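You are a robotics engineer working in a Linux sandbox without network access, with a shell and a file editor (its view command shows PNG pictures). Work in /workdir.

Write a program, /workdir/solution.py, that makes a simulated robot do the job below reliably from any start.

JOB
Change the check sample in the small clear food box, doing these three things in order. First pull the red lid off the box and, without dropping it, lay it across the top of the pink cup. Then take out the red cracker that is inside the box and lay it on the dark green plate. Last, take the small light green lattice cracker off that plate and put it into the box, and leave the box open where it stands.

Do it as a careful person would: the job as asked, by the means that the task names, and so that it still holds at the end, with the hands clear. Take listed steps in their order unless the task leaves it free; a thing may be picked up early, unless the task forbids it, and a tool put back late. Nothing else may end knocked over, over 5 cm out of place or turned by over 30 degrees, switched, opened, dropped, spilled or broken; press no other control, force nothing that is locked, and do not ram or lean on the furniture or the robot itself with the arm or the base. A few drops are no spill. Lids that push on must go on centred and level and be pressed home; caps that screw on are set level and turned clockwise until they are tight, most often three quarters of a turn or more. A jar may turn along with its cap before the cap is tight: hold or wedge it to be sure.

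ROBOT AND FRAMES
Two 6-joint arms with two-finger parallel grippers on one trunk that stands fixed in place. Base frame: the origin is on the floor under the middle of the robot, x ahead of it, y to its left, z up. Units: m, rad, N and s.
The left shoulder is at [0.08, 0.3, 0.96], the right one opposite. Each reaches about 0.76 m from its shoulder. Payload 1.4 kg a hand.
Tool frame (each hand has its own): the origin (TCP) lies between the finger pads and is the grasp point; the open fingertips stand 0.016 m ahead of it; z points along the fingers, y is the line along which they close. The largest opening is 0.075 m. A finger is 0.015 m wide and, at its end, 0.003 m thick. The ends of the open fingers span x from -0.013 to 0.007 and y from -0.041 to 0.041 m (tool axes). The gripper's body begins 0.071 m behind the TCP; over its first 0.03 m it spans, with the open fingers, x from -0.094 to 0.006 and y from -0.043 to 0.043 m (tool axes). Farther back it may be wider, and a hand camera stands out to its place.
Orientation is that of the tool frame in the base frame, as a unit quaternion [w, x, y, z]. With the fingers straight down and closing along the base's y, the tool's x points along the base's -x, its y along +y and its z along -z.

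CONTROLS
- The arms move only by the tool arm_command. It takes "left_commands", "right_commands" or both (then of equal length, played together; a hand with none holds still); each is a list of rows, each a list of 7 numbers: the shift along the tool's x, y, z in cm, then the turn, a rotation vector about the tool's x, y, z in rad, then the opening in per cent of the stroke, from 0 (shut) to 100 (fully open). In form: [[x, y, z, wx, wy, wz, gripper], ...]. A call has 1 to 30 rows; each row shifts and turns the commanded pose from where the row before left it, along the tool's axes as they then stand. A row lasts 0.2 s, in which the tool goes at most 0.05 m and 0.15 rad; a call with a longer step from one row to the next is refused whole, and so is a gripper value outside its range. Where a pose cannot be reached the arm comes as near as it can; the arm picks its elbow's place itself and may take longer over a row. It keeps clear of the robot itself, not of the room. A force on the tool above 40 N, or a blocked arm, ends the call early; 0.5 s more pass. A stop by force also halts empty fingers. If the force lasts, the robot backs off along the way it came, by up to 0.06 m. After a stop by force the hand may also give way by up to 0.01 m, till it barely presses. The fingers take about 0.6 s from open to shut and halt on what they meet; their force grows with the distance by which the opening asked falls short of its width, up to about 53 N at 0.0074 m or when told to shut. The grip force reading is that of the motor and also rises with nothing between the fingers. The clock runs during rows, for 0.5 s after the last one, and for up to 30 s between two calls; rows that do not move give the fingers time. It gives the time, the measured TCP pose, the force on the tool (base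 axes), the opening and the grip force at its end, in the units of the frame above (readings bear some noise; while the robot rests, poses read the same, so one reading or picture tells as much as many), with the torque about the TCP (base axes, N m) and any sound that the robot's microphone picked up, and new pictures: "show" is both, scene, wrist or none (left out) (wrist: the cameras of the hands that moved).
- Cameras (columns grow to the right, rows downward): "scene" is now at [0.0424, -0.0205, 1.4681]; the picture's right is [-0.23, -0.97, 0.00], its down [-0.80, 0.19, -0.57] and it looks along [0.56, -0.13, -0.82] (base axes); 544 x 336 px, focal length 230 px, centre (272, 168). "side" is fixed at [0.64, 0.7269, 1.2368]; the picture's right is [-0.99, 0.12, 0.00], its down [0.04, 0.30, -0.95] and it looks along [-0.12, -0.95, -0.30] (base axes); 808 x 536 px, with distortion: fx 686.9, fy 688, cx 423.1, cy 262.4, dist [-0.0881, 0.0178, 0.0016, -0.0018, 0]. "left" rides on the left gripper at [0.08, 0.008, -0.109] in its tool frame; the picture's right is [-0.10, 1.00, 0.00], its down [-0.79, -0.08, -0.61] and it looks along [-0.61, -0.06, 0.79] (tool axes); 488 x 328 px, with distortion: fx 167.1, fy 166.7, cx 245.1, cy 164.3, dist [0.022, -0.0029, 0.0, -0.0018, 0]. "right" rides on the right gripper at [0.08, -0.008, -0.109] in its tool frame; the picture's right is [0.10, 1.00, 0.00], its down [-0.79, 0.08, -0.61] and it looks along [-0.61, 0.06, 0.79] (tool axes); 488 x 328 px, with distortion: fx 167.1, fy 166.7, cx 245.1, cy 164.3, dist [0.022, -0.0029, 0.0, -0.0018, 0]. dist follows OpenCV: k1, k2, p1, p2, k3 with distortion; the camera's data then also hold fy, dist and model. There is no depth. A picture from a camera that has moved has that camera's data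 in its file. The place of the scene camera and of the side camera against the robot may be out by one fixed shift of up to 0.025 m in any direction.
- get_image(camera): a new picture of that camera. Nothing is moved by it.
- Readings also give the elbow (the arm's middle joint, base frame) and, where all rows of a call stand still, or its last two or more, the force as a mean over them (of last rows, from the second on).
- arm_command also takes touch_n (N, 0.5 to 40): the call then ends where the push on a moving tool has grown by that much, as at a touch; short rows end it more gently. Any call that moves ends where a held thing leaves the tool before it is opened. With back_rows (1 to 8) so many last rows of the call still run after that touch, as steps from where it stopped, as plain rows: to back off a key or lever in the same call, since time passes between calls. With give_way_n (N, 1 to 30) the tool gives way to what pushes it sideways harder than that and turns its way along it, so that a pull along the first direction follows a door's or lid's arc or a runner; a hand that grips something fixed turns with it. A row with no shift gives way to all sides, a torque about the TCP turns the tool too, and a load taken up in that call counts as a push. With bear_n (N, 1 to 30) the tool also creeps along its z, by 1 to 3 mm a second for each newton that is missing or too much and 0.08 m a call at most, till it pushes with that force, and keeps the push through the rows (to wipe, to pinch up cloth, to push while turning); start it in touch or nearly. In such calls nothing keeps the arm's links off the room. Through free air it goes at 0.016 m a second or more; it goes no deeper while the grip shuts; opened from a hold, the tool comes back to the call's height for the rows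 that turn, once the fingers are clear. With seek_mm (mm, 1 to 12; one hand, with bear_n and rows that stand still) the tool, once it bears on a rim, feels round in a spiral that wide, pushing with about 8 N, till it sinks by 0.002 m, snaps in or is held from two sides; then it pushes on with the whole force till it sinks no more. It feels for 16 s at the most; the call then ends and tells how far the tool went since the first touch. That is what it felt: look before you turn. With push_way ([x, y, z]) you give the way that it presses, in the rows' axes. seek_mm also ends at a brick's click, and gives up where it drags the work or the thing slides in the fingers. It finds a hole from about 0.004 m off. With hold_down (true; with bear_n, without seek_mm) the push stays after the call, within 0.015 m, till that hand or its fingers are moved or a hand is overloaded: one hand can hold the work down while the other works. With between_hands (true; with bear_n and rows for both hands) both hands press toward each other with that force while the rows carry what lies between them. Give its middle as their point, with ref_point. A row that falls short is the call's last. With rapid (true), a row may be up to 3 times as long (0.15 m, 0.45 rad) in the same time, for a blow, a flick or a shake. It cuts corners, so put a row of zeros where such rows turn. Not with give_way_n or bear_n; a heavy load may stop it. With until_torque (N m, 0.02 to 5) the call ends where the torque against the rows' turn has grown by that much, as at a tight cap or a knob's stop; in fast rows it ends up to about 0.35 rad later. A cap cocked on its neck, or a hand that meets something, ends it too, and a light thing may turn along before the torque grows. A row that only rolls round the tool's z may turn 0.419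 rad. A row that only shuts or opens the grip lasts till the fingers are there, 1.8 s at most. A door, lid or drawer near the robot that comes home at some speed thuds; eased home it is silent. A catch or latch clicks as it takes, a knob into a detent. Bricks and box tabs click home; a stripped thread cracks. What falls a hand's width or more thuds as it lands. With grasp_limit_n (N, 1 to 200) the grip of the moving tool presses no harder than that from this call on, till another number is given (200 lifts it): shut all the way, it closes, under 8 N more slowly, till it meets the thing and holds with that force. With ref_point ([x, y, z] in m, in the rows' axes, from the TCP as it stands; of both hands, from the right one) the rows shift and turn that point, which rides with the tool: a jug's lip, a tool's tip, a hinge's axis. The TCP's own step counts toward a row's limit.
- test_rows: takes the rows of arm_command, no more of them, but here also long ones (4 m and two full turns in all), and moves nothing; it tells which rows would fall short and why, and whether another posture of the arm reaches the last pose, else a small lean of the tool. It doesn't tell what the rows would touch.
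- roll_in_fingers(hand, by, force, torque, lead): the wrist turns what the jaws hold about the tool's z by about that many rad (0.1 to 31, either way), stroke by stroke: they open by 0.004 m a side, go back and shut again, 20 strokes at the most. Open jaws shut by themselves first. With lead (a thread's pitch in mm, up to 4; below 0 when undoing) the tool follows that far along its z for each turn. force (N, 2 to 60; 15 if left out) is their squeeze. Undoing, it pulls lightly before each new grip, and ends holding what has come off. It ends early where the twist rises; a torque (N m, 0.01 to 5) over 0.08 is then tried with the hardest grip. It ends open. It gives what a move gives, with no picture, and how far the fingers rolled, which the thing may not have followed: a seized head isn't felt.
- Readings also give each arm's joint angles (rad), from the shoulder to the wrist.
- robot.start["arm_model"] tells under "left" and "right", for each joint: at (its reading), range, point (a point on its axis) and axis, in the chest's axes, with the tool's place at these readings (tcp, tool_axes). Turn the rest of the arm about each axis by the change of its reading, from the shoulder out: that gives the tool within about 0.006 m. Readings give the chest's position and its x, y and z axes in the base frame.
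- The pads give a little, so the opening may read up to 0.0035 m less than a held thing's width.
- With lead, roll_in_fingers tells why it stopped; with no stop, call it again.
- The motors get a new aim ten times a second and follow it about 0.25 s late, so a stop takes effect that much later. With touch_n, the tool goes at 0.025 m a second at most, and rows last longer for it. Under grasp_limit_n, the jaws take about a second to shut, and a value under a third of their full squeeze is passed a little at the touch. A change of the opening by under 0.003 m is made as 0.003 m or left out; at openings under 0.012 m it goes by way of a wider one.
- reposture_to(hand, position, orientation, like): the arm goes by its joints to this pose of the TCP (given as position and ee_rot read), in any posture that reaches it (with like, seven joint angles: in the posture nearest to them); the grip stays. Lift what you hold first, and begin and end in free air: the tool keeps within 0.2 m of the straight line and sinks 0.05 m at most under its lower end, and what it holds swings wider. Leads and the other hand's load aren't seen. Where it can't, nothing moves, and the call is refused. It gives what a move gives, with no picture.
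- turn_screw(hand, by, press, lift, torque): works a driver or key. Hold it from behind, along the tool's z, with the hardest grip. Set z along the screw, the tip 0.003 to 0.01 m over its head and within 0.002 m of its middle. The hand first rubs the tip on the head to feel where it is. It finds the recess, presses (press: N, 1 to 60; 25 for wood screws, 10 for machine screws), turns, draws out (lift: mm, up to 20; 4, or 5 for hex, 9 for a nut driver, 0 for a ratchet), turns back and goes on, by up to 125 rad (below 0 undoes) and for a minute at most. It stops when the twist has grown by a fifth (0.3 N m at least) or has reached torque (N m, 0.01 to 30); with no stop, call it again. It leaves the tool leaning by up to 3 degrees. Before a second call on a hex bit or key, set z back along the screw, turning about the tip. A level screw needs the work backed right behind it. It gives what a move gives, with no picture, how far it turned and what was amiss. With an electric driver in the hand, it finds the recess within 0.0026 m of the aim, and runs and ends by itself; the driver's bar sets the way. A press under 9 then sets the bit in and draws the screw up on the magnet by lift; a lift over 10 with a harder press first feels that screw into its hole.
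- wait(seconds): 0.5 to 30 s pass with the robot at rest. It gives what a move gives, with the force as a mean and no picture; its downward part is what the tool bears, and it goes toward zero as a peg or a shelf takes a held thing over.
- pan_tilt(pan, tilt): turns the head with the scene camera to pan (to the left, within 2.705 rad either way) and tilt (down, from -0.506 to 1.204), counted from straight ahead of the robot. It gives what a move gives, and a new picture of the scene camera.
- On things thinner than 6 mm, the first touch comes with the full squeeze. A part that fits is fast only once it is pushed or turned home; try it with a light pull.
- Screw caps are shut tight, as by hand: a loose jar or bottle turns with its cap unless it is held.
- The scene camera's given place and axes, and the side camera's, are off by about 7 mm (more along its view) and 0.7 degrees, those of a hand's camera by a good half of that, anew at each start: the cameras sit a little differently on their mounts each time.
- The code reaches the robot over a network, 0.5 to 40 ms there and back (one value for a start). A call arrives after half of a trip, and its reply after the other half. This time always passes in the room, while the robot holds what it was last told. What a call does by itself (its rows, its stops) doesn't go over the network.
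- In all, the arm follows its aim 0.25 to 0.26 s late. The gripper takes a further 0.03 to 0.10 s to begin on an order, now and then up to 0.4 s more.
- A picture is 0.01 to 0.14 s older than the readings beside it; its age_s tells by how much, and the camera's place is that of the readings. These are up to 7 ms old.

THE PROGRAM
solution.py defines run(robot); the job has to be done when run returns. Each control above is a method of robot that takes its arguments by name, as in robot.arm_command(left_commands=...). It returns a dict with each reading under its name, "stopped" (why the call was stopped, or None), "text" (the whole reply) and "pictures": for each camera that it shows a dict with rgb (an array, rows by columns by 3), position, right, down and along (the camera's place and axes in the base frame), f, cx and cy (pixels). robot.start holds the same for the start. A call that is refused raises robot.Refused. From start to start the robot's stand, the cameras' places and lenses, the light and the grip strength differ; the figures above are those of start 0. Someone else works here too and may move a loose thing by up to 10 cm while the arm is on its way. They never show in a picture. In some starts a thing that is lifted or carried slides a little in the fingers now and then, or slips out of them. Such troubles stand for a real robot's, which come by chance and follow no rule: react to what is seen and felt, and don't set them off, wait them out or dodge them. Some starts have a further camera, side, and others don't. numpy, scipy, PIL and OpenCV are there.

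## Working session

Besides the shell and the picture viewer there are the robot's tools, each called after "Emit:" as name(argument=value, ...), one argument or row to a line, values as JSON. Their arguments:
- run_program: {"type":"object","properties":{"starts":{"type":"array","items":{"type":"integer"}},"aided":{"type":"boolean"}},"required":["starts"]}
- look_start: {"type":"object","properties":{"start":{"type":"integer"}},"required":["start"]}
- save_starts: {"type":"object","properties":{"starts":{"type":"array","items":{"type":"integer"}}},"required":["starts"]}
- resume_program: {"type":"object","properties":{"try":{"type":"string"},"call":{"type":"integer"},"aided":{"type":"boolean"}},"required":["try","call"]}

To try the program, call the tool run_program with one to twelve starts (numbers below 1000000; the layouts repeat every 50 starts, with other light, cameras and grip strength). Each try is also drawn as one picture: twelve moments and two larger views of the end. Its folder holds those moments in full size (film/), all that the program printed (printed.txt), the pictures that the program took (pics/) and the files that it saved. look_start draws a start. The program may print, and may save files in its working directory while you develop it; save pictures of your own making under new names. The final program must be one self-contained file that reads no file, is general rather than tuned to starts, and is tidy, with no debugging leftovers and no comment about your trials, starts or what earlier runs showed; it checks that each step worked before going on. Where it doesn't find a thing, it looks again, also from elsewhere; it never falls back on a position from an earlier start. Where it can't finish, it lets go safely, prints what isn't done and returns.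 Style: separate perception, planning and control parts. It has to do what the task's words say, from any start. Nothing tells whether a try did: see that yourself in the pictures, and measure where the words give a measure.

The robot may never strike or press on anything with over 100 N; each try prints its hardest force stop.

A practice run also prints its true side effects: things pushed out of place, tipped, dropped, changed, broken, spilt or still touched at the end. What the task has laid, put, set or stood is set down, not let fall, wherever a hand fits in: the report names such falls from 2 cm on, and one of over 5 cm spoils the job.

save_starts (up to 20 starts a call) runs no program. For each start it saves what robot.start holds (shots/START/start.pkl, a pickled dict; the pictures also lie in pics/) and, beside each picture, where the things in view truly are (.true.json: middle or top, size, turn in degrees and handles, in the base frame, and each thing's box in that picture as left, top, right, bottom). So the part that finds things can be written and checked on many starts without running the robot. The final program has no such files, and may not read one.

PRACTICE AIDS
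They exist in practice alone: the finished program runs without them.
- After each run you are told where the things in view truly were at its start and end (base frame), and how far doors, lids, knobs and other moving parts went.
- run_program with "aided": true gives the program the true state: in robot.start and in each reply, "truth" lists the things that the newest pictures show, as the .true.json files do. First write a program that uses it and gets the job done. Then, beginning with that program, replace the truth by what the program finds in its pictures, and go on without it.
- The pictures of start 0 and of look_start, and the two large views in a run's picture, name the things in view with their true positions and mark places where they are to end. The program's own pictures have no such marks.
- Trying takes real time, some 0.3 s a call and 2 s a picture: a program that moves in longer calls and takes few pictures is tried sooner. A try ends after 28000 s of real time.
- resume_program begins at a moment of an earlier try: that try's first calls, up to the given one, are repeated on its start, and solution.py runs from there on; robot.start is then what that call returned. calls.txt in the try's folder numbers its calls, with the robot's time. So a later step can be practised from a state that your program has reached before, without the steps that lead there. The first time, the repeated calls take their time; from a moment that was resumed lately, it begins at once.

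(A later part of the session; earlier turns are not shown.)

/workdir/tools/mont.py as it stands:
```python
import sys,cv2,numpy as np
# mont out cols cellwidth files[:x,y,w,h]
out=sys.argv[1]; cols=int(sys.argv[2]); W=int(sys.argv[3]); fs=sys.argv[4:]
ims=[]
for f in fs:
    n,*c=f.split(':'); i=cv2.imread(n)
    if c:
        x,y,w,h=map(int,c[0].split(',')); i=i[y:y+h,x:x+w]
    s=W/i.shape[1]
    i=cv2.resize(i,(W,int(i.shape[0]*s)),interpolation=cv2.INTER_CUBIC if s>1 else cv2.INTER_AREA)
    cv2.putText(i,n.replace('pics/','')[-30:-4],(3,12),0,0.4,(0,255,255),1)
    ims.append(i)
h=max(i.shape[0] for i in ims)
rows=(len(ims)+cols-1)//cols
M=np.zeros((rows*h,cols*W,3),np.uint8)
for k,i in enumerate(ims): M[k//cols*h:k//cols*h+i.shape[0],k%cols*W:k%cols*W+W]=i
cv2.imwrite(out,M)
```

```bash
cd /workdir && cat runs/049_start0/log.txt | cut -c1-220; sed -n '/== turn_to/,$p' runs/049_start2/log.txt | head -30 | cut -c1-220
```

```text
== find_things call 0 t 0.0
[4] look r err [14.8  3.7  8.8] [-1.1 -0.4 -0.5] seen clp lid [512.2  36.6 869.2] y-0.2 t0.0 tip [-73.8  -0.1 141.7] cup [672.4 -44.6] lid*[500  30 859] y0 t0
    lid*[500  30 859] y0 t0 food box*[500  30 830] y0 t0 red*[500  30 812] y-90 t0 green*[ 510 -180  814] y-90 t0 plastic cup*[660 -50 850] y-90 t0 side plate*[ 510 -180  810] y-90 t0
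== pinch_lid call 5 t 10.1
[6] settle r n1 miss [ 0.6  1.7 -1.1] [-0.2 -0.  -0.3] q [1.14, 0.62, 1.65, 0.64, 2.52, -1.84]
[8] look r err [4.8 1.5 3.9] [-1.1 -0.3 -0.4] seen clp lid [503.2  34.2 863.9] y-0.0 t0.0 tip [-91.8  -2.1 128.3] cup [666.6 -47.5] lid*[500  30 859] y0 t0
[9] look l err [-4.  14.8 12.5] [-2.1  6.7 -0.9] seen clp lid [503.2  34.2 863.9] y-0.0 t0.0 tip [-62.1 124.4 173.6] cup [666.6 -47.5] lid*[500  30 859] y0 t0
[10] settle l n1 miss [ 0.  -0.2  2.8] [ 0.4 -0.2 -0.3] q [0.04, 0.91, 2.18, -1.5, 0.55, 1.42]
[11] look r err [4.5 1.5 4. ] [-1.1 -0.3 -0.4] seen clp lid [502.8  34.3 863.9] y0.0 t0.0 tip [-91.7  -2.1 128.4] cup [668.1 -47.8] lid*[500  30 859] y0 t0
      sight [ 4.5 -0.8  0.4] tip [-25.1  80.   77.6]
[12] look l err [ 0.6 14.2  9.2] [-2.1  6.7 -0.9] seen clp lid [502.8  34.3 863.9] y0.0 t0.0 tip [-25.1  80.2  74. ] cup [668.1 -47.8] lid*[500  30 859] y0 t0
[13] look r err [4.2 1.2 4. ] [-0.9 -0.3 -0.4] seen clp lid [503.   34.2 863.9] y-0.1 t0.0 tip [-92.2  -2.4 128.4] cup [669.1 -48.1] lid*[500  30 859] y0 t0
      sight [2.2 0.8 0.6] tip [-23.2  81.   74.6]
[14] settle l n1 miss [ 0.3  0.2 -0.8] [ 1.   0.2 -0.5] q [0.1, 0.95, 2.19, -1.52, 0.6, 1.4]
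[15] look r err [4.1 1.5 4. ] [-1.  -0.3 -0.4] seen clp lid [502.8  34.3 863.9] y-0.0 t0.0 tip [-92.1  -2.2 128.4] cup [669.2 -48.2] lid*[500  30 859] y0 t0
      sight [-0.6  0.2  0.4] tip [-30.2  61.3  58.7]
[16] look l err [ 2.1 15.2  8.6] [-2.2  6.7 -0.9] seen clp lid [502.8  34.3 863.9] y-0.0 t0.0 tip [-30.3  61.3  57.1] cup [669.2 -48.2] lid*[500  30 859] y0 t0
[17] look r err [4.4 1.4 4. ] [-1.  -0.3 -0.4] seen clp lid [503.1  34.3 863.9] y-0.1 t0.0 tip [-92.1  -2.3 128.4] cup [668.3 -48.1] lid*[500  30 859] y0 t0
      sight [ 1.1 -0.   0.4] tip [-29.6  61.3  57.5]
[19] settle l n2 miss [-0.4 -0.2 -0.9] [ 1.   0.6 -0.5] q [0.12, 0.95, 2.19, -1.51, 0.62, 1.4]
[20] settle l n1 miss [0.6 0.3 1. ] [ 1.1  0.1 -0.4] q [0.15, 0.94, 2.18, -1.5, 0.65, 1.4]
[21] look r err [4.  1.5 4.7] [-0.9 -0.2 -0.4] seen clp lid [503.1  34.1 863.9] y0.2 t0.0 tip [-92.5  -1.6 129.1] cup [669.4 -48.1] lid*[500  30 859] y0 t0
[23] settle l n2 miss [-1.1 -0.5 -0.7] [ 1.1  0.8 -0.6] q [0.17, 0.94, 2.19, -1.5, 0.67, 1.4]
[24] look r err [4.3 1.7 4.8] [-0.9 -0.1 -0.4] seen clp lid [502.6  33.4 863.9] y0.8 t0.0 tip [-91.7   0.2 129.1] cup [669.6 -48.1] lid*[500  29 859] y1 t0
[25] jaws l 0.0157
[27] settle l n1 miss [-0.1 -0.6  0. ] [0.2 0.1 0.1] q [0.11, 0.88, 1.88, -0.96, 0.3, 1.22]
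[28] look r err [4.4 1.8 6.2] [-0.7 -0.2 -0.5] seen clp lid [502.4  31.3 899.7] y-17.4 t3.8 tip [-89.5 -25.4  90.1] cup [669.4 -48.3] lid*[499  27 892] y-17 t2
[29] settle l n1 miss [-1.3  0.4 -1.8] [-0.   0.9 -0.2] q [0.1, 0.96, 1.85, -1.17, 0.26, 1.33]
[30] look r err [4.5 1.7 7.2] [-0.5 -0.  -0.5] seen clp lid [500.9  34.7 895. ] y-18.5 t1.5 tip [-85.4 -30.5  98.6] cup [669.6 -48.2] lid*[498  31 885] y-18 t1
    lid*[498  31 885] y-18 t1 food box*[498  31 856] y-18 t1 red*[499  30 838] y-108 t1 green*[ 510 -180  814] y-90 t0 plastic cup*[660 -50 850] y-90 t0 side plate*[ 510 -180  810] y-90 t0
== clasp_box call 31 t 33.4
[32] settle r n1 miss [-0.2 -1.5  1.5] [ 0.2 -0.  -0.3] q [1.16, 0.81, 1.39, 0.83, 2.38, -1.71]
[33] look r err [3.  2.  5.4] [-1.1 -0.8 -0.4] seen lp lid [500.4  35.5 893.5] y-19.0 t1.4 tip [-100.4   -3.2   55.6] cup [669.6 -48.2] lid*[498  31 885] y-18 t1
[34] settle r n1 miss [1.  0.7 0.9] [ 0.2  0.  -0.1] q [1.09, 0.91, 1.42, 0.64, 2.35, -1.78]
[35] look r err [1.4 3.8 6.3] [-1.  -0.5  0.1] seen lp lid [500.5  35.8 893.2] y-19.2 t1.4 tip [-73.4   1.6   5.9] cup [669.6 -48.2] lid*[498  31 885] y-18 t1
[36] settle r n1 miss [ 0.4 -0.3  0.8] [-0.1 -0.   0.2] q [1.06, 0.92, 1.41, 0.62, 2.35, -1.82]
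[37] look r err [2.3 3.4 6. ] [-1.  -0.3 -0.1] seen lp lid [500.1  36.  893.1] y-18.9 t1.2 tip [-56.3  -0.    4.8] cup [669.6 -48.2] lid*[498  31 885] y-18 t1
[38] settle r n1 miss [-0.1  0.2 -0.9] [0.2 0.1 0. ] q [1.03, 0.92, 1.42, 0.56, 2.35, -1.88]
[39] look r err [2.5 3.1 5.3] [-1.1 -0.1 -0.3] seen lp lid [499.1  36.  892.3] y-18.8 t0.6 tip [-39.9   0.1   3.8] cup [669.6 -48.2] lid*[499  31 885] y-18 t1
[40] jaws r 0.0733
[41] look r err [2.3 3.1 4.8] [-1.2 -0.2 -0.3] seen lp lid [499.   36.  891.8] y-18.7 t0.6 tip [-40.1   0.3   3.9] cup [669.6 -48.2] lid*[499  31 885] y-18 t1
    lid*[499  31 885] y-18 t1 food box*[499  31 856] y-18 t1 red*[499  31 838] y-108 t1 green*[ 510 -180  814] y-90 t0 plastic cup*[660 -50 850] y-90 t0 side plate*[ 510 -180  810] y-90 t0
== pull_lid call 42 t 40.1
   ![45] heard: pop
    lid*[499  31 886] y-18 t2 food box*[500  31 854] y-18 t1 red*[501  30 836] y-108 t1 green*[ 510 -180  814] y-90 t0 plastic cup*[660 -50 850] y-90 t0 side plate*[ 510 -180  810] y-90 t0
== peel_lid call 47 t 46.8
[52] look r err [2.4 2.5 3.4] [-1.   0.3 -0.6] seen lp lid [505.   50.  904.6] y-18.9 t1.1 tip [-40.5  -2.1  -8.8] cup [669.6 -48.2] lid*[504  46 898] y-18 t2
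[55] look r err [4.5 1.2 4.1] [-1.1 -0.4 -0.7] seen lp lid [504.4  51.8 911.4] y-18.7 t0.2 tip [-39.3 -18.3 -14.5] cup [669.6 -48.2] lid*[504  46 904] y-18 t1
    lid*[504  46 904] y-18 t1 food box*[499  29 857] y-18 t0 red*[499  26 839] y-108 t0 green*[ 510 -180  814] y-90 t0 plastic cup*[660 -50 850] y-90 t0 side plate*[ 510 -180  810] y-90 t0
== set_box_back call 56 t 55.3
[59] look r err [3.  2.3 2.8] [-1.1 -0.5 -0.3] seen lp lid [508.6  48.  897.5] y-16.1 t0.4 tip [-43.4 -16.  -16.6] cup [669.6 -48.2] lid*[508  44 891] y-15 t1
[62] look r err [2.8 2.1 3.7] [-1.3 -0.3 -0.3] seen lp lid [509.7  48.1 891.4] y-16.0 t1.0 tip [-42.3 -14.2 -15.3] cup [669.6 -48.2] lid*[509  44 886] y-15 t0
[63] jaws r 0.0749
[65] jaws r 0.0739
[67] jaws r 0.0749
[69] jaws r 0.0691
    lid*[522  53 917] y-17 t1 food box*[497  24 830] y-18 t0 red*[497  21 812] y-108 t0 green*[ 510 -180  814] y-90 t0 plastic cup*[660 -50 850] y-90 t0 side plate*[ 510 -180  810] y-90 t0
== lay_lid call 74 t 76.4
[76] look r err [1.2 5.1 3.7] [-1.4 -1.2 -0.9] seen clp lid [525.4  57.5 924.6] y-17.9 t1.7 tip [ -15.7 -137.5  110.6] cup [667.1 -48.8] lid*[522  53 917] y-17 t1
[77] settle l n1 miss [-0.2 -0.2  2.7] [-0.   0.7 -0.1] q [0.24, 1.24, 1.05, -0.72, 0.65, 1.45]
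[78] look r err [1.2 5.2 3.5] [-1.5 -1.1 -0.9] seen lp lid [669.7 -48.7 931.3] y-4.9 t0.3 tip [-200.2  -36.1  105.4] cup [667.1 -48.8] lid*[667 -50 925] y-4 t1
[79] settle l n1 miss [ 0.5  0.1 -0.7] [-0.   0.3 -0. ] q [0.24, 1.27, 1.06, -0.77, 0.65, 1.46]
[80] look r err [1.3 5.2 3.3] [-1.6 -1.  -0.9] seen lp lid [668.6 -48.4 912.5] y-4.9 t0.4 tip [-199.6  -36.4  121.8] cup [667.1 -48.8] lid*[665 -49 907] y-4 t1
[87] settle l n7 miss [-0.8 -0.6 -1.1] [-0.2  0.6 -0.1] q [0.24, 1.28, 1.06, -0.78, 0.65, 1.46]
[89] look r err [1.4 5.4 3. ] [-1.7 -1.  -0.8] seen lp lid [667.2 -49.6 903.9] y-4.8 t0.7 tip [-197.4  -33.6  133. ] cup [667.1 -48.8] lid*[664 -51 899] y-4 t1
[90] jaws l 0.0336
[94] look r err [1.4 5.5 3. ] [-1.7 -0.9 -0.8] seen lp lid [667.  -49.3 903.5] y-4.9 t0.6 tip [-196.9  -34.8  133.8] cup [667.1 -48.8] lid*[664 -51 898] y-4 t0
    lid*[664 -51 898] y-4 t0 food box*[497  24 830] y-18 t0 red*[497  21 812] y-108 t0 green*[ 510 -180  814] y-90 t0 plastic cup*[660 -50 850] y-90 t0 side plate*[ 510 -180  810] y-90 t0
== turn_to_crackers call 95 t 98.9
[98] look r err [-2.5  3.4  4.3] [-1.5  0.9 -0.2] seen blp lid [669.1 -50.1 902.4] y-4.7 t0.0 tip [-182.8 -144.   123.2] cup [667.1 -48.8] lid*[664 -51 898] y-4 t0
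    lid*[664 -51 898] y-4 t0 food box*[497  24 830] y-18 t0 red*[497  21 812] y-108 t0 green*[ 510 -180  814] y-90 t0 plastic cup*[660 -50 850] y-90 t0 side plate*[ 510 -180  810] y-90 t0
== take_out_red call 99 t 106.1
[100] settle r n1 miss [ 0.1 -0.1  3.8] [0.5 0.  0.2] q [0.58, 0.97, 0.68, 1.19, 1.33, -0.67]
[101] look r err [3.  1.1 5.3] [-1.8  1.3 -1.7] seen bl box [502.1  33.4 804.4] y-19.5 plate [ 511.1 -176.9] tip [498.7   3.6 900.9] food box*[497  24 830] y-18 t0
      spot red True [499.9  33.  808.4] red*[497  21 812] y-108 t0
[103] settle r n2 miss [-0.2  0.3 -0.3] [-0.  -0.1 -0.1] q [0.6, 0.92, 0.86, 1.04, 1.35, -0.62]
[104] look r err [2.4 2.1 1.9] [-1.9  1.2 -1.4] seen bl box [501.4  33.8 804.4] y-19.8 plate [ 511.1 -176.9] tip [491.1  11.7 873.5] food box*[497  24 830] y-18 t0
      spot red True [499.8  32.2 808.4] red*[497  21 812] y-108 t0
[106] settle r n2 miss [-1.2 -0.8 -0. ] [-0.2  0.3  0.1] q [0.61, 1.02, 0.86, 0.95, 1.35, -0.61]
[107] look r err [2.4 1.5 2.1] [-2.1  1.3 -1.7] seen bl box [501.1  33.4 804.4] y-19.8 plate [ 511.1 -176.9] tip [496.2  24.3 830.3] food box*[497  24 830] y-18 t0
      spot red True [499.1  29.1 808.4] red*[497  21 812] y-108 t0
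[109] settle r n2 miss [0.2 0.2 1.4] [-0.1 -0.   0.1] q [0.62, 1.05, 0.87, 0.9, 1.35, -0.61]
[110] jaws r 0.0301
[113] settle r n2 miss [-3.7 -1.1  0.1] [0.1 0.3 0. ] q [0.25, 0.54, 1.4, 1.01, 1.23, -1.06]
[114] look r err [-3.1  2.3  3.7] [-1.1  0.7 -0.5] seen blp box [504.4  31.8 804.4] y-18.2 plate [ 509.1 -176. ] tip [ 471.4 -167.7  902. ] food box*[499  23 830] y-18 t0
      spot green True [ 507.6 -177.3  810.4] green*[ 510 -180  814] y-90 t0
[115] settle r n1 miss [ 1.3 -0.6 -0.3] [-0.1 -0.4 -0.3] q [0.27, 0.6, 1.39, 0.95, 1.26, -1.01]
[116] look r err [-1.2 -0.5  3.6] [-1.1  0.7 -1. ] seen blp box [495.6  39.2 804.4] y-20.6 plate [ 510.  -176.4] tip [ 483.7 -163.6  880.9] food box*[499  23 830] y-18 t0
      spot green True [ 509.5 -175.8  810.4] green*[ 510 -180  814] y-90 t0
[117] settle r n1 miss [-0.7 -0.6 -2. ] [ 0.   0.4 -0.2] q [0.31, 0.69, 1.46, 0.79, 1.26, -0.98]
[118] settle r n1 miss [-0.1 -0.1 -0.3] [-0.1 -0.1  0. ] q [0.32, 0.71, 1.47, 0.75, 1.26, -0.97]
[119] jaws r 0.0432
[121] look r err [-1.6  0.6  2.7] [-1.1  0.8 -0.8] seen blp box [494.4  40.8 804.4] y-20.3 plate [ 510.8 -177.6] tip [ 475.4 -165.8  894.9] food box*[499  23 830] y-18 t0
      spot red True [ 485.7 -140.4  812.6] red*[ 486 -142  814] y-106 t0
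    lid*[664 -51 898] y-4 t0 food box*[499  23 830] y-18 t0 red*[ 486 -142  814] y-106 t0 green*[ 510 -180  814] y-90 t0 plastic cup*[660 -50 850] y-90 t0 side plate*[ 510 -180  810] y-90 t0
== put_in_green call 122 t 135.8
[123] settle r n1 miss [-1.2 -0.1  1.4] [ 0.  0. -0.] q [0.16, 0.64, 1.25, 1.09, 1.23, -1.14]
[124] look r err [-2.   1.4  4.5] [-1.3  0.8 -0.5] seen blp box [501.2  38.4 804.4] y-20.3 plate [ 510.  -177.1] tip [ 499.9 -204.9  901.3] food box*[499  23 830] y-18 t0
      spot green True [ 510.2 -172.8  810.4] green*[ 510 -180  814] y-90 t0
[125] settle r n1 miss [-0.8 -0.3 -1.5] [ 0.1 -0.1 -0.2] q [0.18, 0.66, 1.3, 1.0, 1.23, -1.11]
[126] look r err [-1.3 -0.2  4.2] [-1.5  0.8 -0.6] seen blp box [501.9  38.5 804.4] y-20.1 plate [ 509.9 -176.2] tip [ 504.  -197.9  877.3] food box*[499  23 830] y-18 t0
      spot green True [ 507.8 -173.3  810.4] green*[ 510 -180  814] y-90 t0
[127] settle r n1 miss [-0.3 -1.  -1.6] [-0.   0.  -0.1] q [0.21, 0.73, 1.38, 0.85, 1.24, -1.08]
[128] look r err [-1.5 -1.5  3.6] [-1.4  0.8 -0.4] seen blp box [503.4  39.6 804.4] y-19.1 plate [ 509.3 -177.2] tip [ 505.5 -182.2  830.1] food box*[499  23 830] y-18 t0
      spot green True [ 506.3 -175.6  810.4] green*[ 510 -180  814] y-90 t0
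[129] settle r n1 miss [-0.8 -0.3  0.6] [-0.   0.1  0. ] q [0.23, 0.75, 1.4, 0.8, 1.24, -1.06]
[130] jaws r 0.0259
[132] settle r n1 miss [ 0.5 -1.4  2.1] [-0.1 -0.1 -0.1] q [0.59, 1.02, 0.6, 1.22, 1.35, -0.61]
[133] look r err [1.2 5.6 3. ] [-1.9  0.9 -2. ] seen bl box [502.4  36.1 804.4] y-20.4 plate [ 509.3 -177.2] tip [496.7  16.1 897.5] food box*[499  23 830] y-18 t0
[137] settle r n4 miss [ 0.7 -0.4 -0.2] [ 0.1 -0.1 -0.1] q [0.59, 0.95, 0.81, 1.07, 1.34, -0.63]
[138] look r err [-2.6  8.1  2.6] [-1.1  0.8 -1.9] seen bl box [500.5  37.7 804.4] y-20.1 plate [ 509.3 -177.2] tip [491.   16.  876.8] food box*[499  23 830] y-18 t0
[140] settle r n2 miss [-0.2  1.7 -2.4] [0.1 0.1 0.1] q [0.61, 1.09, 0.75, 1.0, 1.35, -0.61]
[147] settle r n7 miss [-0.  -0.5  1.8] [-0.   0.1 -0.1] q [0.61, 1.12, 0.72, 0.99, 1.36, -0.61]
[148] jaws r 0.0432
[150] look r err [-1.   6.2  2.8] [-1.2  0.3 -2.2] seen bl box [500.3  37.5 804.4] y-20.0 plate [ 509.3 -177.2] tip [493.8   4.9 892.2] food box*[496  25 830] y-18 t0
      spot green True [504.2  36.1 808.4] green*[502  22 812] y-90 t0
    lid*[664 -51 898] y-4 t0 food box*[496  25 830] y-18 t0 red*[ 486 -142  814] y-106 t0 green*[502  22 812] y-90 t0 plastic cup*[660 -50 850] y-90 t0 side plate*[ 510 -180  810] y-90 t0
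== finish call 151 t 171.7
[153] settle r n2 miss [-0.3 -1.2 -0.2] [ 0.1 -0.2 -0.4] q [0.24, 0.52, 1.18, 1.16, 1.34, -0.63]
    lid*[664 -51 898] y-4 t0 food box*[496  25 830] y-18 t0 red*[ 486 -142  814] y-106 t0 green*[502  22 812] y-90 t0 plastic cup*[660 -50 850] y-90 t0 side plate*[ 510 -180  810] y-90 t0
end call 154 t 176.6
== turn_to_crackers call 108 t 111.7
[111] look r err [-8.9  5.2 -8.4] [-5.   0.7  5.2] seen blp lid [656.4   2.9 897.2] y-10.0 t0.0 tip [-166.4 -163.   117.5] cup [655.3   4.4] lid*[663   0 898] y-9 t0
    lid*[663   0 898] y-9 t0 food box*[501  77 830] y-7 t0 red*[502  76 812] y-97 t0 green*[ 510 -130  814] y-90 t0 plastic cup*[660   0 850] y-90 t0 side plate*[ 510 -130  810] y-90 t0
== take_out_red call 112 t 119.1
[113] settle r n1 miss [3.2 0.4 1.6] [0.2 0.3 0.5] q [0.61, 1.13, 0.39, 1.24, 1.22, -0.69]
[114] look r err [-10.    3.9   7.6] [0.2 1.1 5.3] seen b box [574.2 213.2 799.2] y-2.5 plate [ 499.4 -123.7] tip [490.8  54.  906.7] food box*[501  78 830] y-7 t0
      spot red False [493.1  90.1 803.2] red*[502  77 812] y-97 t0
   ![115] stopped in row 6 (right hand): the force on the tool passed its limit at 40 N (the readings are from after the stop); the commanded pose is now the measured one
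[115] settle r n1 miss [ -55.9 -100.1  -82.5] [5.3 5.6 3.4] q [0.65, 1.22, 0.44, 1.11, 1.31, -0.65]
[116] look r err [-4.7  0.6 10.3] [1.2 0.6 4.6] seen bl box [557.5 215.  799.2] y-12.5 plate [ 499.4 -123.7] tip [499.3  68.3 847.4] food box*[512 125 830] y-10 t0
      spot red False [493.1  90.1 803.2] red*[512 119 812] y-100 t0
[123] settle r n7 miss [ 1.3 -0.8  7.9] [ 0.5 -0.9 -0. ] q [0.26, 0.6, 1.19, 1.13, 1.31, -0.94]
[124] look r err [18.3 35.2 -6.7] [-3.2  1.4  2. ] seen blp box [553.1 177.1 799.2] y-13.7 plate [528.1 -92.1] tip [ 512.4 -133.8  921. ] food box*[512 125 830] y-10 t0
      spot red True [547.5 167.8 803.2] red*[512 119 812] y-100 t0
   ![126] stopped in row 3 (right hand): the force on the tool passed its limit at 40 N (the readings are from after the stop); the commanded pose is now the measured one
[126] settle r n2 miss [-20.6 -19.2 -45.4] [ 3.6 -3.9 -1.7] q [0.69, 1.19, 0.45, 1.05, 1.36, -0.54]
[127] look r err [30.2 27.9 -8.7] [-6.  -1.4  1.8] seen bl box [551.7 177.9 799.2] y-15.0 plate [528.1 -92.1] tip [534.2 115.3 843.7] food box*[514 135 830] y-12 t0
      spot red True [549.9 172.3 803.2] red*[513 128 812] y-101 t0
   ![128] stopped in row 4 (right hand): the force on the tool passed its limit at 40 N (the readings are from after the stop); the commanded pose is now the measured one
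[128] settle r n1 miss [ -0.7 -17.2   0.5] [ 6.7 -9.8 -1.2] q [0.69, 1.15, 0.46, 0.97, 1.33, -0.5]
[129] look r err [ 28.2  23.2 -21.4] [-6.2 -1.8  2. ] seen bl box [552.8 185.2 799.2] y-18.0 plate [528.1 -92.1] tip [543.3 128.6 860.8] food box*[515 142 830] y-12 t0
      spot red True [550.7 176.9 803.2] red*[514 134 812] y-102 t0
   ![130] stopped in row 3 (right hand): the force on the tool passed its limit at 40 N (the readings are from after the stop); the commanded pose is now the measured one
[130] settle r n1 miss [ -9.9 -42.9  30.8] [ 6.1 -9.4 -1. ] q [0.69, 1.16, 0.45, 0.99, 1.33, -0.5]
[131] look r err [ 27.8  21.3 -18.1] [-5.4 -2.4  1.8] seen bl box [553.4 188.5 799.2] y-14.3 plate [528.1 -92.1] tip [541.  126.9 860.2] food box*[515 142 830] y-12 t0
      spot red True [549.4 175.9 803.2] red*[515 134 812] y-102 t0
   ![132] stopped in row 7 (right hand): the force on the tool passed its limit at 40 N (the readings are from after the stop); the commanded pose is now the measured one
[132] settle r n1 miss [  6.6 -21.5  64.1] [ 13.4 -14.7  -1.1] q [0.71, 1.17, 0.45, 0.83, 1.31, -0.46]
[133] jaws r 0.0
PRINT Trying again: the fingers have missed the red cracker.
```

```bash
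cd /workdir && for s in 1 2 3 4 5; do echo "--- $s"; sed -n '/== peel_lid/,/== lay_lid/p' runs/049_start$s/log.txt | cut -c1-200; done
```

```text
--- 1
== peel_lid call 54 t 55.6
[59] look r err [-6.8  3.9  7.3] [-2.5 -0.6  0.9] seen lp lid [449.3 142.4 903.7] y-9.2 t1.3 tip [-42.6  -3.  -11.7] cup [626.6  46.8] lid*[451 144 899] y-7 t4
[62] look r err [-3.7  4.8  7.4] [-1.4 -2.   0.5] seen lp lid [450.4 142.2 909.6] y-8.4 t0.5 tip [-37.7 -16.2 -15.5] cup [626.6  46.8] lid*[451 144 907] y-7 t3
    lid*[451 144 907] y-7 t3 food box*[451 129 860] y-7 t1 red*[448 111 842] y-97 t1 green*[460 -80 814] y-90 t0 plastic cup*[610  50 850] y-90 t0 side plate*[460 -80 810] y-90 t0
== set_box_back call 63 t 64.4
[66] look r err [-3.9  4.   6.6] [-1.3 -2.   0.4] seen lp lid [454.4 141.8 891.7] y-6.1 t0.9 tip [-40.7 -16.5 -16.9] cup [626.6  46.8] lid*[455 144 890] y-4 t4
[69] look r err [-3.5  4.4  6.8] [-1.8 -1.8  0.2] seen lp lid [453.2 140.6 880.2] y-6.0 t0.9 tip [-39.4 -13.3  -8.3] cup [626.6  46.8] lid*[454 143 879] y-5 t2
[70] jaws r 0.075
[72] jaws r 0.0741
[74] jaws r 0.075
[76] jaws r 0.0741
[78] jaws r 0.075
[80] jaws r 0.0691
    lid*[461 154 919] y-8 t1 food box*[440 125 830] y-7 t0 red*[438 108 812] y-96 t0 green*[460 -80 814] y-90 t0 plastic cup*[610  50 850] y-90 t0 side plate*[460 -80 810] y-90 t0
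== lay_lid call 85 t 89.2
--- 2
== peel_lid call 61 t 60.5
[66] look r err [-1.3 10.  -7.5] [-9.1  0.8  3.1] seen lp lid [493.6 104.3 900.9] y-11.2 t2.6 tip [-43.2  -2.2 -10.6] cup [662.3   5.1] lid*[504  97 900] y-10 t3
[69] look r err [ 0.7  9.2 -5.7] [-8.5  0.7  3.3] seen lp lid [493.4 105.3 909.5] y-11.4 t1.5 tip [-45.  -18.4 -22.2] cup [662.3   5.1] lid*[504  97 908] y-10 t2
    lid*[504  97 908] y-10 t2 food box*[500  81 850] y-9 t1 red*[500  80 832] y-99 t1 green*[ 510 -130  814] y-90 t0 plastic cup*[660   0 850] y-90 t0 side plate*[ 510 -130  810] y-90 t0
== set_box_back call 70 t 69.3
[73] look r err [-0.8  9.4 -7.2] [-8.6  0.7  3.2] seen lp lid [495.6 102.7 892. ] y-8.4 t0.4 tip [-43.7 -20.  -16.6] cup [662.3   5.1] lid*[506  96 891] y-7 t1
[76] look r err [-0.7  9.  -6.5] [-9.   0.7  3.1] seen lp lid [494.5 101.7 883.1] y-8.4 t0.8 tip [-42.3 -16.2 -13. ] cup [662.3   5.1] lid*[505  94 883] y-8 t1
[77] jaws r 0.0751
[79] jaws r 0.069
    lid*[526 107 934] y-8 t2 food box*[501  77 830] y-7 t0 red*[502  76 812] y-97 t0 green*[ 510 -130  814] y-90 t0 plastic cup*[660   0 850] y-90 t0 side plate*[ 510 -130  810] y-90 t0
== lay_lid call 84 t 84.6
--- 3
== peel_lid call 61 t 61.6
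[66] look r err [-3.9  1.  -3.1] [-1.5  0.4 -0.6] seen lp lid [425.8 103.8 902.8] y-9.8 t0.9 tip [-40.9  -1.8  -9.6] cup [573.8   8. ] lid*[435  96 900] y-10 t2
[69] look r err [-3.3  0.4 -2. ] [-1.  -0.2 -0.8] seen lp lid [425.5 106.  913.3] y-9.6 t0.7 tip [-39.3 -20.5 -19.2] cup [573.8   8. ] lid*[435  98 910] y-9 t1
    lid*[435  98 910] y-9 t1 food box*[431  79 859] y-8 t1 red*[432  75 840] y-98 t1 green*[ 410 -130  814] y-90 t0 plastic cup*[560   0 850] y-90 t0 side plate*[ 410 -130  810] y-90 t0
== set_box_back call 70 t 70.4
[73] look r err [-5.   1.1 -2.9] [-1.  -0.1 -0.4] seen lp lid [416.3 101.5 893.9] y-4.4 t0.4 tip [-41.4 -16.4 -16.1] cup [573.8   8. ] lid*[426  94 891] y-4 t2
[76] look r err [-4.9  1.4 -2.5] [-1.  -0.2 -0.3] seen lp lid [417.1 100.6 883.6] y-4.8 t2.6 tip [-39.3 -14.1 -14. ] cup [573.8   8. ] lid*[427  93 881] y-4 t3
[77] jaws r 0.075
[79] jaws r 0.0742
[81] jaws r 0.075
[83] jaws r 0.0742
[85] jaws r 0.075
[87] jaws r 0.0742
PRINT TROUBLE the box sticks in the right hand
end call 88 t 91.8
--- 4
== peel_lid call 50 t 50.5
[55] look r err [  6.9 -11.7   3.7] [-1.9 -0.3 -1.9] seen lp lid [455.3  46.9 909.9] y-11.9 t1.0 tip [-41.3  -2.4 -11.2] cup [613.7 -46.9] lid*[455  47 902] y-12 t1
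[58] look r err [  9.7 -12.5   6.5] [-1.8 -1.6 -1.9] seen lp lid [454.2  47.7 916.4] y-11.7 t1.0 tip [-40.8 -18.6 -11.8] cup [613.7 -46.9] lid*[455  47 908] y-12 t1
    lid*[455  47 908] y-12 t1 food box*[452  28 863] y-11 t2 red*[453  25 845] y-102 t2 green*[ 460 -180  814] y-90 t0 plastic cup*[610 -50 850] y-90 t0 side plate*[ 460 -180  810] y-90 t0
== set_box_back call 59 t 59.2
[62] look r err [  9.1 -13.    6.1] [-1.7 -1.3 -2. ] seen lp lid [453.8  46.2 898.5] y-9.2 t0.2 tip [-43.2 -15.2 -11.7] cup [613.7 -46.9] lid*[454  46 890] y-10 t0
[65] look r err [  8.9 -12.7   5.6] [-1.8 -1.2 -2. ] seen lp lid [455.1  43.8 884.2] y-9.2 t0.7 tip [-43.  -11.5  -5.2] cup [613.7 -46.9] lid*[455  44 876] y-10 t1
[66] jaws r 0.075
[68] jaws r 0.0691
    lid*[474  56 924] y-10 t2 food box*[447  27 830] y-11 t0 red*[448  24 812] y-102 t0 green*[ 460 -180  814] y-90 t0 plastic cup*[610 -50 850] y-90 t0 side plate*[ 460 -180  810] y-90 t0
== lay_lid call 73 t 74.4
--- 5
== peel_lid call 60 t 60.1
[65] look r err [-6.2 -5.  -0.9] [-4.2  0.1 -2.4] seen lp lid [436.2 102.3 907.4] y-9.7 t1.1 tip [-43.   -4.8  -8.5] cup [613.6   4.8] lid*[457  95 897] y-9 t2
[68] look r err [-4.4 -6.5  1.8] [-3.9 -0.5 -2.3] seen lp lid [434.  104.3 917.6] y-9.7 t0.6 tip [-41.2 -21.4 -14. ] cup [613.6   4.8] lid*[455  96 908] y-9 t2
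    lid*[455  96 908] y-9 t2 food box*[453  77 860] y-8 t1 red*[452  74 842] y-96 t1 green*[ 460 -130  814] y-90 t0 plastic cup*[610   0 850] y-90 t0 side plate*[ 460 -130  810] y-90 t0
== set_box_back call 69 t 68.7
[72] look r err [-4.6 -7.   1.4] [-4.1 -0.4 -2.2] seen lp lid [435.5 101.2 901.3] y-6.9 t0.3 tip [-42.3 -14.3 -14.2] cup [613.6   4.8] lid*[457  93 892] y-6 t1
[75] look r err [-5.  -6.2  1.3] [-3.9 -0.5 -2.2] seen lp lid [436.3  99.3 883.8] y-7.1 t0.2 tip [-42.  -12.7  -6. ] cup [613.6   4.8] lid*[457  92 875] y-6 t1
[76] jaws r 0.0751
[78] jaws r 0.0688
    lid*[476 106 925] y-7 t1 food box*[448  76 830] y-8 t0 red*[449  73 812] y-97 t0 green*[ 460 -130  814] y-90 t0 plastic cup*[610   0 850] y-90 t0 side plate*[ 460 -130  810] y-90 t0
== lay_lid call 83 t 83.2
```

```bash
cd /workdir && python3 tools/mont.py view/a.png 2 800 runs/049_start0/o098.jpg runs/049_start0/o101.jpg runs/049_start0/o107.jpg runs/049_start0/o121.jpg runs/049_start0/o133.jpg runs/049_start0/o138.jpg
```

```text
(no output)
```

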